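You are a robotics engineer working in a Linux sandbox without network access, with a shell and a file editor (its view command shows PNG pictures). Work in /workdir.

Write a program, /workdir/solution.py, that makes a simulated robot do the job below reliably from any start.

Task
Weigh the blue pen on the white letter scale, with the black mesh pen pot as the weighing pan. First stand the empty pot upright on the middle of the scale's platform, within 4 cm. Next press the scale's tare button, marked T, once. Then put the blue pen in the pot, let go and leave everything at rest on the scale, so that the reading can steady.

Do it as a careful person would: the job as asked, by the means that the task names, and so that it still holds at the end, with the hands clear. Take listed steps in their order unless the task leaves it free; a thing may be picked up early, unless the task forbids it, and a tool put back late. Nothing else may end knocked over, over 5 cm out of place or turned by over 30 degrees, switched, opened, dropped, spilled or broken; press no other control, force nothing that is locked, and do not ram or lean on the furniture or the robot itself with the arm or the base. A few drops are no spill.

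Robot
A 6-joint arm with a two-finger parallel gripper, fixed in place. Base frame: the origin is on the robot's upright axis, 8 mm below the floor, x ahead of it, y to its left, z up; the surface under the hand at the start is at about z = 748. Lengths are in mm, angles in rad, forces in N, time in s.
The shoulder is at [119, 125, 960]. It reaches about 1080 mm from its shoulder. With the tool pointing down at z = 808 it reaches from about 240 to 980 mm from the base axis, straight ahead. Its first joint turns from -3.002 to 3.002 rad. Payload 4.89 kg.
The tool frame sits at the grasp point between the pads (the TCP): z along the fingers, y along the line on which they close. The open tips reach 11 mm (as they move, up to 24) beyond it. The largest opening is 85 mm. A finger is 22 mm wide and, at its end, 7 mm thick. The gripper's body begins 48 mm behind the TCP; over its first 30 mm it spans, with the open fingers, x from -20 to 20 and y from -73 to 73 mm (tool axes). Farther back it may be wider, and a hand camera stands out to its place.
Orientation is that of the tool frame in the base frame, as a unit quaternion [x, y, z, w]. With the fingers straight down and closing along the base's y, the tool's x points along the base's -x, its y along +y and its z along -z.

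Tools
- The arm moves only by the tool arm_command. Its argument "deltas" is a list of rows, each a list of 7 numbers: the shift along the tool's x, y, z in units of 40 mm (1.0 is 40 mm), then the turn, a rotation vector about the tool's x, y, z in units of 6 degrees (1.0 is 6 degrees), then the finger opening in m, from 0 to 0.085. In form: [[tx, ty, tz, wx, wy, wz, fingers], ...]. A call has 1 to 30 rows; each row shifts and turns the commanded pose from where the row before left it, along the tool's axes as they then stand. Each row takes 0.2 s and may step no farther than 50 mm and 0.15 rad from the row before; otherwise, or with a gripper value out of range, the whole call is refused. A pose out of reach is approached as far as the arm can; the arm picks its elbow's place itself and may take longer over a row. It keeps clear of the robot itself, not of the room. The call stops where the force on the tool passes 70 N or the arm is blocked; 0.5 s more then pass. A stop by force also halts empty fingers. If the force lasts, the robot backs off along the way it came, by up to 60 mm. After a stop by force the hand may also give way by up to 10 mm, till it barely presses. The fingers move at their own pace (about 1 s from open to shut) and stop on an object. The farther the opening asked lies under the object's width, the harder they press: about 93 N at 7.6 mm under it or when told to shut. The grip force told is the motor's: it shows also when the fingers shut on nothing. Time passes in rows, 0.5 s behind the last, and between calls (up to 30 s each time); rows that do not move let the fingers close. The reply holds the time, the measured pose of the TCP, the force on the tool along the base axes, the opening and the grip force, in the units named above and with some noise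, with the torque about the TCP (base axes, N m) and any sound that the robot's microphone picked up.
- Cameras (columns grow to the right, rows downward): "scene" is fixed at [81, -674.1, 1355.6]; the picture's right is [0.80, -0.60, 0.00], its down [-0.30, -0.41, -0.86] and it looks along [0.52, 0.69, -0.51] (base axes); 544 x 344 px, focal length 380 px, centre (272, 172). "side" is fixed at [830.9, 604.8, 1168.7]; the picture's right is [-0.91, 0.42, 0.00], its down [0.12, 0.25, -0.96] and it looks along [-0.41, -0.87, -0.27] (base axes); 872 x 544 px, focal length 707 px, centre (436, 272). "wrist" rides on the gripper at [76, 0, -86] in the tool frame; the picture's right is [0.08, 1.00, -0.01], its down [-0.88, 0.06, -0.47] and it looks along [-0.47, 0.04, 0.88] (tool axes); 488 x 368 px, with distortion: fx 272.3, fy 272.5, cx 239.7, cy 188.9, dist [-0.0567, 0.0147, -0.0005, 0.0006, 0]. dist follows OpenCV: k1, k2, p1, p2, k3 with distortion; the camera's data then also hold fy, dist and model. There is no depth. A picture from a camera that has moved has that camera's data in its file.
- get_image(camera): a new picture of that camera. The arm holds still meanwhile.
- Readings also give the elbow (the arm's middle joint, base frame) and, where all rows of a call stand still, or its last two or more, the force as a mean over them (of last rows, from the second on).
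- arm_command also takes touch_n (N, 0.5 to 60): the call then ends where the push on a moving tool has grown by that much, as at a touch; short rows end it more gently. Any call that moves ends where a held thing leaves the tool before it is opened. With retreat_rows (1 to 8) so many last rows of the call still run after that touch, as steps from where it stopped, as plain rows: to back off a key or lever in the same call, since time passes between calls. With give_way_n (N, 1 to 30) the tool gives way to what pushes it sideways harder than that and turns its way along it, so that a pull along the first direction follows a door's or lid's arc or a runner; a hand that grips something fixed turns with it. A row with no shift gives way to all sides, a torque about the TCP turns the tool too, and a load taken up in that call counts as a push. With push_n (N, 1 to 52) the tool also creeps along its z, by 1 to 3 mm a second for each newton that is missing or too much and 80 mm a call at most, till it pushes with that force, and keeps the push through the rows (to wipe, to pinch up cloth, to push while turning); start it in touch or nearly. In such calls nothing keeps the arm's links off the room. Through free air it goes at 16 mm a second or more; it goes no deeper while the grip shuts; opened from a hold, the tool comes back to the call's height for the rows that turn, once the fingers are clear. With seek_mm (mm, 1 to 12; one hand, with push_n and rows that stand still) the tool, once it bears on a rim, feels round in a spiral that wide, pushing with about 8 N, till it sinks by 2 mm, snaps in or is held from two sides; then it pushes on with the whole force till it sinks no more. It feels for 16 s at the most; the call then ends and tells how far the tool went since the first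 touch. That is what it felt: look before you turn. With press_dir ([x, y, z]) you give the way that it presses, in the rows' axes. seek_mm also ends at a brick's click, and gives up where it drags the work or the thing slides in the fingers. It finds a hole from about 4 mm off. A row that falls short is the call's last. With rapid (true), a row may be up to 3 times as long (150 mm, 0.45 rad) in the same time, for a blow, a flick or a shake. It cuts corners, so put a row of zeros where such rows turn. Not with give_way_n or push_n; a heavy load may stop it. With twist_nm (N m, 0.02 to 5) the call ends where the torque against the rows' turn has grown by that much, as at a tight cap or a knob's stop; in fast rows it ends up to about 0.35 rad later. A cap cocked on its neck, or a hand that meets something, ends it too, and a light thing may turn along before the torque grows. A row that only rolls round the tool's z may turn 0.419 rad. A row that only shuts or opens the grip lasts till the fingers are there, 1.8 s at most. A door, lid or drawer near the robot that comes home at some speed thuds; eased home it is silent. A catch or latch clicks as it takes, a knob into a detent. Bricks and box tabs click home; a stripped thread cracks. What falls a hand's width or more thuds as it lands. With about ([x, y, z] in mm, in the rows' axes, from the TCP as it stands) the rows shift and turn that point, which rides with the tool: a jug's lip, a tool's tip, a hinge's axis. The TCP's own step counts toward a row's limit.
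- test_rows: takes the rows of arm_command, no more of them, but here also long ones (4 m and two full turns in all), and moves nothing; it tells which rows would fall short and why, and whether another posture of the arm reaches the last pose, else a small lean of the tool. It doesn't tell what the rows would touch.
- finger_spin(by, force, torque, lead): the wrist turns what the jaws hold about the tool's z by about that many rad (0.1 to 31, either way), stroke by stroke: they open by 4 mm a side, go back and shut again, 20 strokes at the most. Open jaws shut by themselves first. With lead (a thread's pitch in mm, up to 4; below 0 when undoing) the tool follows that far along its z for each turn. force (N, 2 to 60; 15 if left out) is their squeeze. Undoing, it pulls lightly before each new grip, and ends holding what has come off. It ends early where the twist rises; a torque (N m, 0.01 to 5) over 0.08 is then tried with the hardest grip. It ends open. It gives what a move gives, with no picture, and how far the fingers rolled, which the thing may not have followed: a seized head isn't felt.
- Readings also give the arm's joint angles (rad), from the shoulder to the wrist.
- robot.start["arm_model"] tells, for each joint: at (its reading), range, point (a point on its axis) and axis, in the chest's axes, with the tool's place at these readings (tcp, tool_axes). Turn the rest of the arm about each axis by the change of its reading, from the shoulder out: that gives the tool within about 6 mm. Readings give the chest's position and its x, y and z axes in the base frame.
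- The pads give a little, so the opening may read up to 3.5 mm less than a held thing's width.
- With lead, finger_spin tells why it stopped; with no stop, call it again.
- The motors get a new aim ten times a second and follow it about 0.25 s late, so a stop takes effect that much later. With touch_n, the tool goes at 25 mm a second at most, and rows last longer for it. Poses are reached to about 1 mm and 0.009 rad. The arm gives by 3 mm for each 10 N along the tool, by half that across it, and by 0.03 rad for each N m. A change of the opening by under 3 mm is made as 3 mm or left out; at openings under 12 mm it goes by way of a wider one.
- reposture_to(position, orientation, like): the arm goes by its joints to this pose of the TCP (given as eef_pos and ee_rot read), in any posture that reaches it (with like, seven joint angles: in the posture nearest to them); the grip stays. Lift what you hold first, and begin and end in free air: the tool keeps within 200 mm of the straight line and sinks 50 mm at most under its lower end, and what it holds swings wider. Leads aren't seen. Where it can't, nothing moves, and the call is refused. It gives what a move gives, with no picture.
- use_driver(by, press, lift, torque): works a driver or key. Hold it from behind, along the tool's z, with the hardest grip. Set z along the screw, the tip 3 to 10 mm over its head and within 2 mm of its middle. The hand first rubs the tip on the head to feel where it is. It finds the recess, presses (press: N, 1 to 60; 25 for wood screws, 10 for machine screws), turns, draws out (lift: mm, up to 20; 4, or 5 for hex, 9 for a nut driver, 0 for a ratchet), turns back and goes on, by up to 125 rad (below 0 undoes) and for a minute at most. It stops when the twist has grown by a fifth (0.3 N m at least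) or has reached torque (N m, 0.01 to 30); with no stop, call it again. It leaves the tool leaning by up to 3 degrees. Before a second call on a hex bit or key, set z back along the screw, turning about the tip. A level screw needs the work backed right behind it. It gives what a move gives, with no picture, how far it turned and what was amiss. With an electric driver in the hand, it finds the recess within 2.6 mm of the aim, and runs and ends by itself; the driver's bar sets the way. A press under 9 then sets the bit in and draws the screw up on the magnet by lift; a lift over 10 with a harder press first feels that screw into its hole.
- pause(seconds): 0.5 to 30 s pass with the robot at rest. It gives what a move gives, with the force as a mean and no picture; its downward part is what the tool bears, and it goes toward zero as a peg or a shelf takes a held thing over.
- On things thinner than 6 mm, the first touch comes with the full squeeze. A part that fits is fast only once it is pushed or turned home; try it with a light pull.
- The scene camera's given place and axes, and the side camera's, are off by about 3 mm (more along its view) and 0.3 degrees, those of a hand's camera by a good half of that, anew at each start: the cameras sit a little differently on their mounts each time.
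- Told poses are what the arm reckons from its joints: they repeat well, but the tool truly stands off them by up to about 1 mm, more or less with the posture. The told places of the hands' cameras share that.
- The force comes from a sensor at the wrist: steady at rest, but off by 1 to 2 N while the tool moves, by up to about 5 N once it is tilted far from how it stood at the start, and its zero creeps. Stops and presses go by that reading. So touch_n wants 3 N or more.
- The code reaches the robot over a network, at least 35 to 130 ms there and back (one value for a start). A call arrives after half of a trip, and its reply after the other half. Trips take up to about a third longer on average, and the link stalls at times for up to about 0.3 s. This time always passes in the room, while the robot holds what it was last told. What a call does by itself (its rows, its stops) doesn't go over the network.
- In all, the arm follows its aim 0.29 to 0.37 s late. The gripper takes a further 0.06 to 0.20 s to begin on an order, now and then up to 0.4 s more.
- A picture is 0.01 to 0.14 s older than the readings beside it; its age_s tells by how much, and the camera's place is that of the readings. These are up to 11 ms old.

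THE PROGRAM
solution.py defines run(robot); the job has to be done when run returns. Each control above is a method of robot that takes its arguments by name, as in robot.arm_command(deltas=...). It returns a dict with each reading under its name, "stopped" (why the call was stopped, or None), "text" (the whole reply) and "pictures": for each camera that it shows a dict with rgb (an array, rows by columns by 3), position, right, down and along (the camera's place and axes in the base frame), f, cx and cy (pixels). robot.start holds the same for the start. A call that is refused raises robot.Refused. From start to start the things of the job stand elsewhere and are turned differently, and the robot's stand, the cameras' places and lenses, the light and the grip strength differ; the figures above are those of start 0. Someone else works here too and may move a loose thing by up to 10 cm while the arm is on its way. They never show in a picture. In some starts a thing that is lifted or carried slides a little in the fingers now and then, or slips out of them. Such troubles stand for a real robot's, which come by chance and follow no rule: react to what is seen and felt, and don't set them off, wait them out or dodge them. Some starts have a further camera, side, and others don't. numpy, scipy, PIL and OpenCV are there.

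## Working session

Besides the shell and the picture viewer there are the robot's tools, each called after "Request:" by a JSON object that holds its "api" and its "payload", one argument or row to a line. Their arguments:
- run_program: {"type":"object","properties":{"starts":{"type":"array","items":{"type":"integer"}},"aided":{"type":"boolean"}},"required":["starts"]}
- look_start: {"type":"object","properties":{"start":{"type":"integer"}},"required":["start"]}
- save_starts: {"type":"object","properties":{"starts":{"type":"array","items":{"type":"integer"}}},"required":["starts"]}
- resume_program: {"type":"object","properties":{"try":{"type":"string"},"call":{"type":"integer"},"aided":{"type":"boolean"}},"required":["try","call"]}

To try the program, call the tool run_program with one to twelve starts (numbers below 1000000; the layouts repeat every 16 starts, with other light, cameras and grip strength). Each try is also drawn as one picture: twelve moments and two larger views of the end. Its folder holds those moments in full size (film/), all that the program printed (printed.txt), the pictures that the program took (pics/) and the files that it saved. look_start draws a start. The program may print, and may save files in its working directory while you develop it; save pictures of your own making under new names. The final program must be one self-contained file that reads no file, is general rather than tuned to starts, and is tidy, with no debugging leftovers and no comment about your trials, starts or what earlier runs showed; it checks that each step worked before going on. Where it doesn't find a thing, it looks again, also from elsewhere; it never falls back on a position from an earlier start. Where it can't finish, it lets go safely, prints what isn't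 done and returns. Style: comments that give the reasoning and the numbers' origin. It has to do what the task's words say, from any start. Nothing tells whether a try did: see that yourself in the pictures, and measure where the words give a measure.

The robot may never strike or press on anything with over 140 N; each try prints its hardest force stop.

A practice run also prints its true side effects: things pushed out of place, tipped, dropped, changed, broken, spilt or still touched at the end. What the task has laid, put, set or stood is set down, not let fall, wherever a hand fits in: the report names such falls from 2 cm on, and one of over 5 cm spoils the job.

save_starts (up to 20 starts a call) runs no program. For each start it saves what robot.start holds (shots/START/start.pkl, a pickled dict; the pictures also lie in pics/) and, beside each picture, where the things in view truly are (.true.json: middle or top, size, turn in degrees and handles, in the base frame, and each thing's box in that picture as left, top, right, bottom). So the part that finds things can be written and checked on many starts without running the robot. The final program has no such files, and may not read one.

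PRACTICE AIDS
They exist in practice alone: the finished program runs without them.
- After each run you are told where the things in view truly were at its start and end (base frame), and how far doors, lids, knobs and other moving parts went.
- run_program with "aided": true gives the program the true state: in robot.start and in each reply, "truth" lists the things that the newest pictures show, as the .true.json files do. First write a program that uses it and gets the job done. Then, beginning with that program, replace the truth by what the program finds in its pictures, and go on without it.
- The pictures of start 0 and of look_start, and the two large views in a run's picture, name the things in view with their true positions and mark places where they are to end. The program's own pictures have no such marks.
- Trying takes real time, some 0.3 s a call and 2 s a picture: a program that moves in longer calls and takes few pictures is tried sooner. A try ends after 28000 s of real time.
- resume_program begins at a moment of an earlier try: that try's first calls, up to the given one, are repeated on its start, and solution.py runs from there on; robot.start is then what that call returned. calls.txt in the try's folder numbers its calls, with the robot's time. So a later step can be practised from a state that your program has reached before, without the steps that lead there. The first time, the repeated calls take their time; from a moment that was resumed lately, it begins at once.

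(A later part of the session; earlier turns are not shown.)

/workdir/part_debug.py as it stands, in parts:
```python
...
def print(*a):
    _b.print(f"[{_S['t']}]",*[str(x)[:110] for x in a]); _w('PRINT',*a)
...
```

```bash
cd /workdir; for r in 006_start0 006_start5; do echo == $r; grep -v " pic \| travel \| rise \| view \|close_in" runs/$r/trace.txt | cut -c1-135; done; tail -12 runs/006_start5/trace.txt | head -4; python3 - <<'E'
import pickle
L=pickle.load(open('/workdir/runs/006_start5/log.pkl','rb')); print(L[-1]['T']['desk lamp'])
E
```

```text
== 006_start0
[11.7] TRI scale [-3.3  0.2  1.2] [-3.3 -0.2  1.6]
[25.6] POT [-2.6 -1.4  1. ] tilt 0.0 0 [-0.5 -1.7]
[37.5] HOVER pot [-0.4  1.9  1. ] tilt 0.0 0 [-0.5 -1.7]
[40.3] # 27 carry_pot 10 5 [586.3, 85.7, 849.3] [-0.4, -0.4, 0.6] 40.3 j7 1.332 
[43.5] # 30 take 1  [586.2, 85.7, 849.4] [-0.2, -0.2, 0.6] 6.1 j7 1.332 
[46.1] # 32 carry_pot 4  [585.8, 85.4, 884.9] [-0.4, -0.2, -1.4] 6.1 j7 1.332 
[47.3] HOLD pot [0.5 1.4 0. ] tilt 1.2 0 [-0.5 -1.7] [0.62 0.45 0.56] [1.1 1.1 0.2]
[51.1] # 36 carry_pot 12  [641.7, -105.7, 887.0] [-0.6, 0.5, -0.4] 0.0 j7 1.016 stopped in row 9: the held thing left the tool; th
[51.1] PRINT Setback: a move was stopped in row 9: the held thing left the tool; the commanded pose is now the measured one.
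[52.6] # 37 let_go 1  [641.5, -105.8, 887.1] [-0.3, 0.5, -0.6] 28.1 j7 1.016 
[66.3] POT [-2.  -0.1  1.4] tilt 0.0 0 [-0.8 -1.6]
[76.8] HOVER pot [0.3 2.8 1.4] tilt 0.0 0 [-0.8 -1.6]
[79.8] # 55 carry_pot 11 5 [604.0, 7.8, 849.7] [-0.6, 0.4, 0.4] 40.3 j7 1.325 
[83.1] # 58 take 1  [604.1, 7.9, 849.9] [-0.3, 0.8, 0.1] 6.1 j7 1.323 
[85.7] # 60 carry_pot 4  [603.7, 7.7, 884.6] [-0.5, 0.0, -2.2] 6.1 j7 1.325 
[86.8] HOLD pot [ 0.3  2.3 -0.2] tilt 1.9 0 [-0.8 -1.6] [0.6  0.43 0.48] [1.9 1.2 0.9]
[90.5] # 64 carry_pot 8  [656.1, -150.4, 888.2] [-0.6, 0.6, -1.7] 6.1 j7 1.093 
[91.6] HOLD pot [ 1.1  1.9 -0.5] tilt 1.5 0 [-0.8 -1.6] [0.61 0.44 0.53] [1.5 1.4 1. ]
[95.8] # 67 carry_pot 21 3 [656.2, -150.4, 868.4] [-0.5, 0.2, -0.1] 6.1 j7 1.093 stopped in row 16: the force on the tool changed b
[97.4] # 68 carry_pot 1  [656.2, -150.4, 868.4] [-0.6, 0.3, -0.3] 40.0 j7 1.093 
[99.1] # 69 carry_pot 5  [655.8, -149.9, 913.3] [-0.4, 0.3, -0.7] 40.0 j7 1.093 
[110.8] POT [-2.2  0.2  1.7] tilt 0.0 0 [-0.7 -1.8]
[117.6] WIDTH 49.0
[122.9] # 91 reach_button 1  [552.6, -140.6, 964.6] [-0.5, 0.4, -0.8] 0.0 j7 -0.307 
[128.3] HOVER scale [-3.6  0.3  1.2] [-3.6 -0.3  1.6]
[132.1] # 99 reach_button 9 5 [581.6, -196.0, 802.8] [0.0, -0.3, 0.2] 0.0 j7 -0.511 
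[135.6] # 100 tare 17 10 [581.9, -195.3, 792.4] [0.1, -0.1, 3.3] 0.0 j7 -0.511 stopped in row 15: the force on the tool changed b
[137.2] # 101 tare 4  [581.2, -194.9, 833.2] [-0.4, 0.4, -0.7] 0.0 j7 -0.51 
[147.0] WIDTH 29.5
[161.3] TRI pen [-3.9  2.4  2.2] pitch 0.6 0 -4.1
[164.0] COST 1 1.58
[164.0] COST -1 1.56
[173.3] HOVER pen [-2.2 -0.4  2.2] pitch 0.6 0 -4.1
[175.2] # 129 pick_pen 6 4 [518.8, -285.7, 788.9] [-0.2, -1.3, -0.4] 28.4 j7 -1.072 
[179.2] # 130 pick_pen 19 3 [518.8, -286.0, 774.5] [0.0, -1.9, -0.1] 28.4 j7 -1.072 stopped in row 17: the force on the tool changed b
[180.2] # 131 pick_pen 1  [518.9, -286.2, 775.6] [-0.1, -1.4, -0.2] 28.4 j7 -1.072 
[183.4] # 134 take 1  [518.9, -286.2, 775.6] [0.0, -1.4, -0.3] 9.6 j7 -1.072 
[186.6] # 136 pick_pen 7  [518.2, -285.7, 899.3] [0.0, -0.6, -1.8] 9.6 j7 -1.072 
[190.9] # 137 stand_pen 18  [518.2, -286.0, 1011.8] [-0.8, 4.4, -2.2] 9.6 j7 -0.316 
[192.0] HOLD pen [-1.9  2.5 -2.3] pitch 75.7 75 -4.1 [0.85 0.   0.85 0.9  0.73] [-5.2 -0.  19.6]
[195.0] # 140 stand_pen 9  [697.7, -152.6, 1011.7] [-0.5, 4.5, -1.4] 9.6 j7 -0.204 
[196.1] HOLD pen [-6.5  2.3 -0.7] pitch 71.5 74 -4.1 [0.87 0.32 0.83 0.94 0.78] [-3.4 -0.  18.9]
[197.9] # 143 stand_pen 1  [698.7, -152.9, 1012.1] [-0.2, 4.4, -1.9] 9.6 j7 -0.199 
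[199.0] HOLD pen [-7.3  1.4 -0.9] pitch 74.2 78 -4.1 [0.85 0.31 0.83 0.97 0.78] [-3.2 -1.4 18.5]
[205.0] # 146 stand_pen 22 4 [687.1, -149.7, 905.1] [-0.2, 5.3, -0.8] 9.6 j7 -0.202 
[208.8] # 147 stand_pen 19 3 [687.4, -149.8, 891.9] [-0.5, 5.3, -0.4] 9.6 j7 -0.202 stopped in row 16: the force on the tool changed b
[210.2] # 148 stand_pen 1  [687.4, -149.8, 891.9] [-0.7, 5.6, -0.6] 28.1 j7 -0.202 
[213.4] # 150 stand_pen 7  [651.8, -142.6, 939.3] [-0.3, 4.9, -1.5] 28.1 j7 -0.223 
[224.4] POT [-3.2  0.1  2.2] tilt 0.0 0 [-0.6 -1.8]
[229.6] INPOT True
[236.2] PRINT Done: the pen rests in the pot on the tared scale.
== 006_start5
[12.7] TRI scale [-0.7  1.9  0.6] [-0.6  1.2 -0. ]
[26.4] POT [-0.5  1.1  1.7] tilt 0.0 0 [-1.8 -1.1]
[36.9] PRINT Setback: the pot is no longer where it was.
[49.8] POT [-0.3  1.4  1.5] tilt 0.0 0 [-1.8 -1.1]
[60.3] HOVER pot [1.4 0.1 1.5] tilt 0.0 0 [-1.8 -1.1]
[63.0] # 42 carry_pot 10 5 [571.4, -72.8, 846.8] [0.3, 0.0, 0.1] 39.5 j7 1.299 
[66.1] # 45 take 1  [571.4, -72.7, 846.0] [-0.6, -0.1, 0.2] 4.8 j7 1.299 
[68.6] # 47 carry_pot 4  [571.1, -72.8, 882.2] [0.1, -0.6, -2.0] 4.8 j7 1.299 
[69.7] HOLD pot [ 1.6 -0.5  1.5] tilt 1.1 0 [-1.8 -1.1] [0.51 0.29 0.46] [ 0.6  1.7 -1. ]
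[73.4] # 51 carry_pot 9  [606.5, -248.4, 882.3] [0.5, -0.3, -1.7] 4.8 j7 1.051 
[74.5] HOLD pot [ 1.5 -0.6  1.7] tilt 0.9 0 [-1.8 -1.1] [0.52 0.36 0.49] [ 0.6  0.9 -1. ]
[78.3] # 54 carry_pot 21 3 [606.2, -248.3, 864.6] [0.5, 0.3, 0.5] 4.8 j7 1.051 stopped in row 14: the force on the tool changed b
[79.8] # 55 carry_pot 1  [606.2, -248.3, 864.6] [-0.4, 0.4, 0.4] 40.1 j7 1.051 
[81.5] # 56 carry_pot 5  [606.5, -248.5, 909.8] [-0.9, -0.5, -0.9] 40.1 j7 1.051 
[92.8] POT [-0.4  1.2  2.1] tilt 0.0 0 [-2.  -1.2]
[99.2] WIDTH 49.0
[104.3] # 78 reach_button 1  [553.1, -273.2, 959.3] [-0.2, -1.0, -0.6] 0.0 j7 -0.283 
[110.1] HOVER scale [-1.2  1.7  0.6] [-1.3  1.4 -0. ]
[113.7] # 86 reach_button 9 5 [548.4, -329.1, 798.2] [-0.6, -1.1, 0.0] 0.0 j7 -0.977 
[117.2] # 87 tare 17 10 [548.1, -329.1, 787.8] [0.4, -0.6, 2.3] 0.0 j7 -0.977 stopped in row 14: the force on the tool changed b
[118.6] # 88 tare 4  [548.9, -327.8, 829.1] [-0.2, 0.0, -1.4] 0.0 j7 -0.974 
[128.7] WIDTH 29.5
[144.6] TRI pen [1.5 2.1 1.3] pitch 0.3 0 -3.8
[146.8] COST 1 2.65
[146.8] COST -1 3.04
[158.3] HOVER pen [-0.4  1.4  1.3] pitch 0.3 0 -3.8
[160.2] # 117 pick_pen 6 4 [477.1, -536.1, 784.8] [0.1, 0.5, 0.4] 27.6 j7 -2.48 
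[164.1] # 118 pick_pen 20 3 [477.0, -536.0, 770.2] [0.1, -0.1, 0.6] 27.6 j7 -2.48 stopped in row 17: the force on the tool changed b
[164.9] # 119 pick_pen 1  [477.4, -536.2, 771.1] [0.0, 0.2, 0.0] 27.6 j7 -2.48 
[167.8] # 122 take 1  [477.4, -536.2, 771.2] [-0.1, 0.2, 0.2] 12.7 j7 -2.48 
[170.9] # 124 pick_pen 7  [476.4, -536.4, 895.0] [-0.1, 0.8, -0.1] 12.7 j7 -2.482 
[177.0] # 125 stand_pen 27  [476.4, -536.7, 1011.5] [-0.2, 1.0, 0.1] 12.3 j7 -0.237 
[178.1] HOLD pen [-1.2  0.9  1.5] pitch -73.0 75 -3.8 [0.86 0.91 0.8  0.71 0.67] [-6.3  0.3 21.1]
[180.3] # 128 stand_pen 14  [515.6, -473.7, 1011.2] [0.1, 0.6, 0.5] 0.0 j7 -0.246 stopped in row 5: the held thing left the tool; th
[180.3] PRINT Setback: a move was stopped in row 5: the held thing left the tool; the commanded pose is now the measured one.
[181.5] # 129 let_go 1  [515.7, -473.5, 1011.1] [0.2, 1.4, 0.4] 27.9 j7 -0.248 
[192.2] POT [-0.3  0.9  1.6] tilt 0.0 0 [-1.9 -0.9]
[197.3] INPOT False
[212.8] TRI pen [1.4 1.7 0.9] pitch 1.1 179 -2.9
[215.0] COST 1 12.15
[215.0] COST -1 2.55
[228.4] HOVER pen [-0.1 -0.8  0.9] pitch 1.1 179 -2.9
[230.2] # 167 pick_pen 6 4 [550.3, -566.0, 786.4] [-0.6, 0.4, 1.0] 28.3 j7 2.573 
[234.6] # 168 pick_pen 20 3 [550.1, -566.1, 771.1] [0.0, 0.6, 1.1] 28.3 j7 2.573 stopped in row 19: the force on the tool changed b
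[235.4] # 169 pick_pen 1  [550.0, -565.9, 771.8] [-0.2, 0.3, 0.3] 28.3 j7 2.573 
[238.3] # 172 take 1  [550.1, -566.0, 771.9] [0.0, 0.4, 0.0] 9.7 j7 2.573 
[241.2] # 174 pick_pen 7  [549.6, -565.7, 894.7] [-0.3, 0.8, -0.9] 0.0 j7 2.571 stopped in row 7: the held thing left the tool; th
[241.2] PRINT Setback: a move was stopped in row 7: the held thing left the tool; the commanded pose is now the measured one.
[242.5] # 175 let_go 1  [549.6, -565.7, 894.6] [-0.5, 0.6, -0.1] 27.9 j7 2.571 
[251.7] PRINT Setback: the arm fell short of its aim.
[255.0] PRINT Setback: the arm fell short of its aim.
[258.5] PRINT Setback: the arm fell short of its aim.
[262.0] PRINT Setback: the arm fell short of its aim.
[262.0] PRINT Not done: put the pen in the pot, take the hand clear (the arm fell short of its aim).
[252.8] pic 52 scene look_around
[255.0] # 186 travel 29  [558.1, -523.0, 959.9] [0.4, 0.5, -0.3] 85.1 j7 3.056 
[255.0] PRINT Setback: the arm fell short of its aim.
[256.1] pic 53 wrist look_around
{'name': 'desk lamp', 'centre': [725.0, -764.0, 967.0], 'size': [165.0, 386.0, 445.0], 'yaw': -94.0, 'tilt': 0, 'foot_top_z': [744.0, 1189.0]}
```

```bash
cd /workdir; cat > hist.py <<'E'
import pickle,sys
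L=pickle.load(open(sys.argv[1]+'/log.pkl','rb')); last={}
for n,e in enumerate(L):
    for k in ('pen pot','pen','letter scale'):
        t=e['T'].get(k)
        if t:
            v=(t['centre'],t['yaw'],t['tilt'])
            if last.get(k)!=v: print(n,e['tag'],k,*v)
            last[k]=v
E
python3 hist.py runs/006_start0 | grep pot; python3 hist.py runs/006_start5 | grep -v pot
```

```text
0 look_around pen pot [625.0, 89.0, 799.0] -83.0 0
10 check_hold pen pot [624.0, 91.0, 834.0] -79.0 0
12 look_around pen pot [643.0, 5.0, 799.0] 145.0 0
18 check_hold pen pot [642.0, 8.0, 833.0] 149.0 0
19 update_scale pen pot [642.0, 8.0, 834.0] 149.0 0
20 check_hold pen pot [694.0, -150.0, 837.0] 149.0 0
21 look_around pen pot [694.0, -150.0, 817.0] 149.0 0
40 look_around pen pot [695.0, -150.0, 817.0] 149.0 0
0 look_around pen [471.0, -584.0, 749.0] -98.0 0
1 triangulate letter scale [629.0, -260.0, 754.0] -81.0 0
34 check_hold pen [483.0, -543.0, 960.0] 130.0 75
35 look_around pen [591.0, -588.0, 750.0] 152.0 179
49 look_around pen [592.0, -577.0, 751.0] 151.0 72
```

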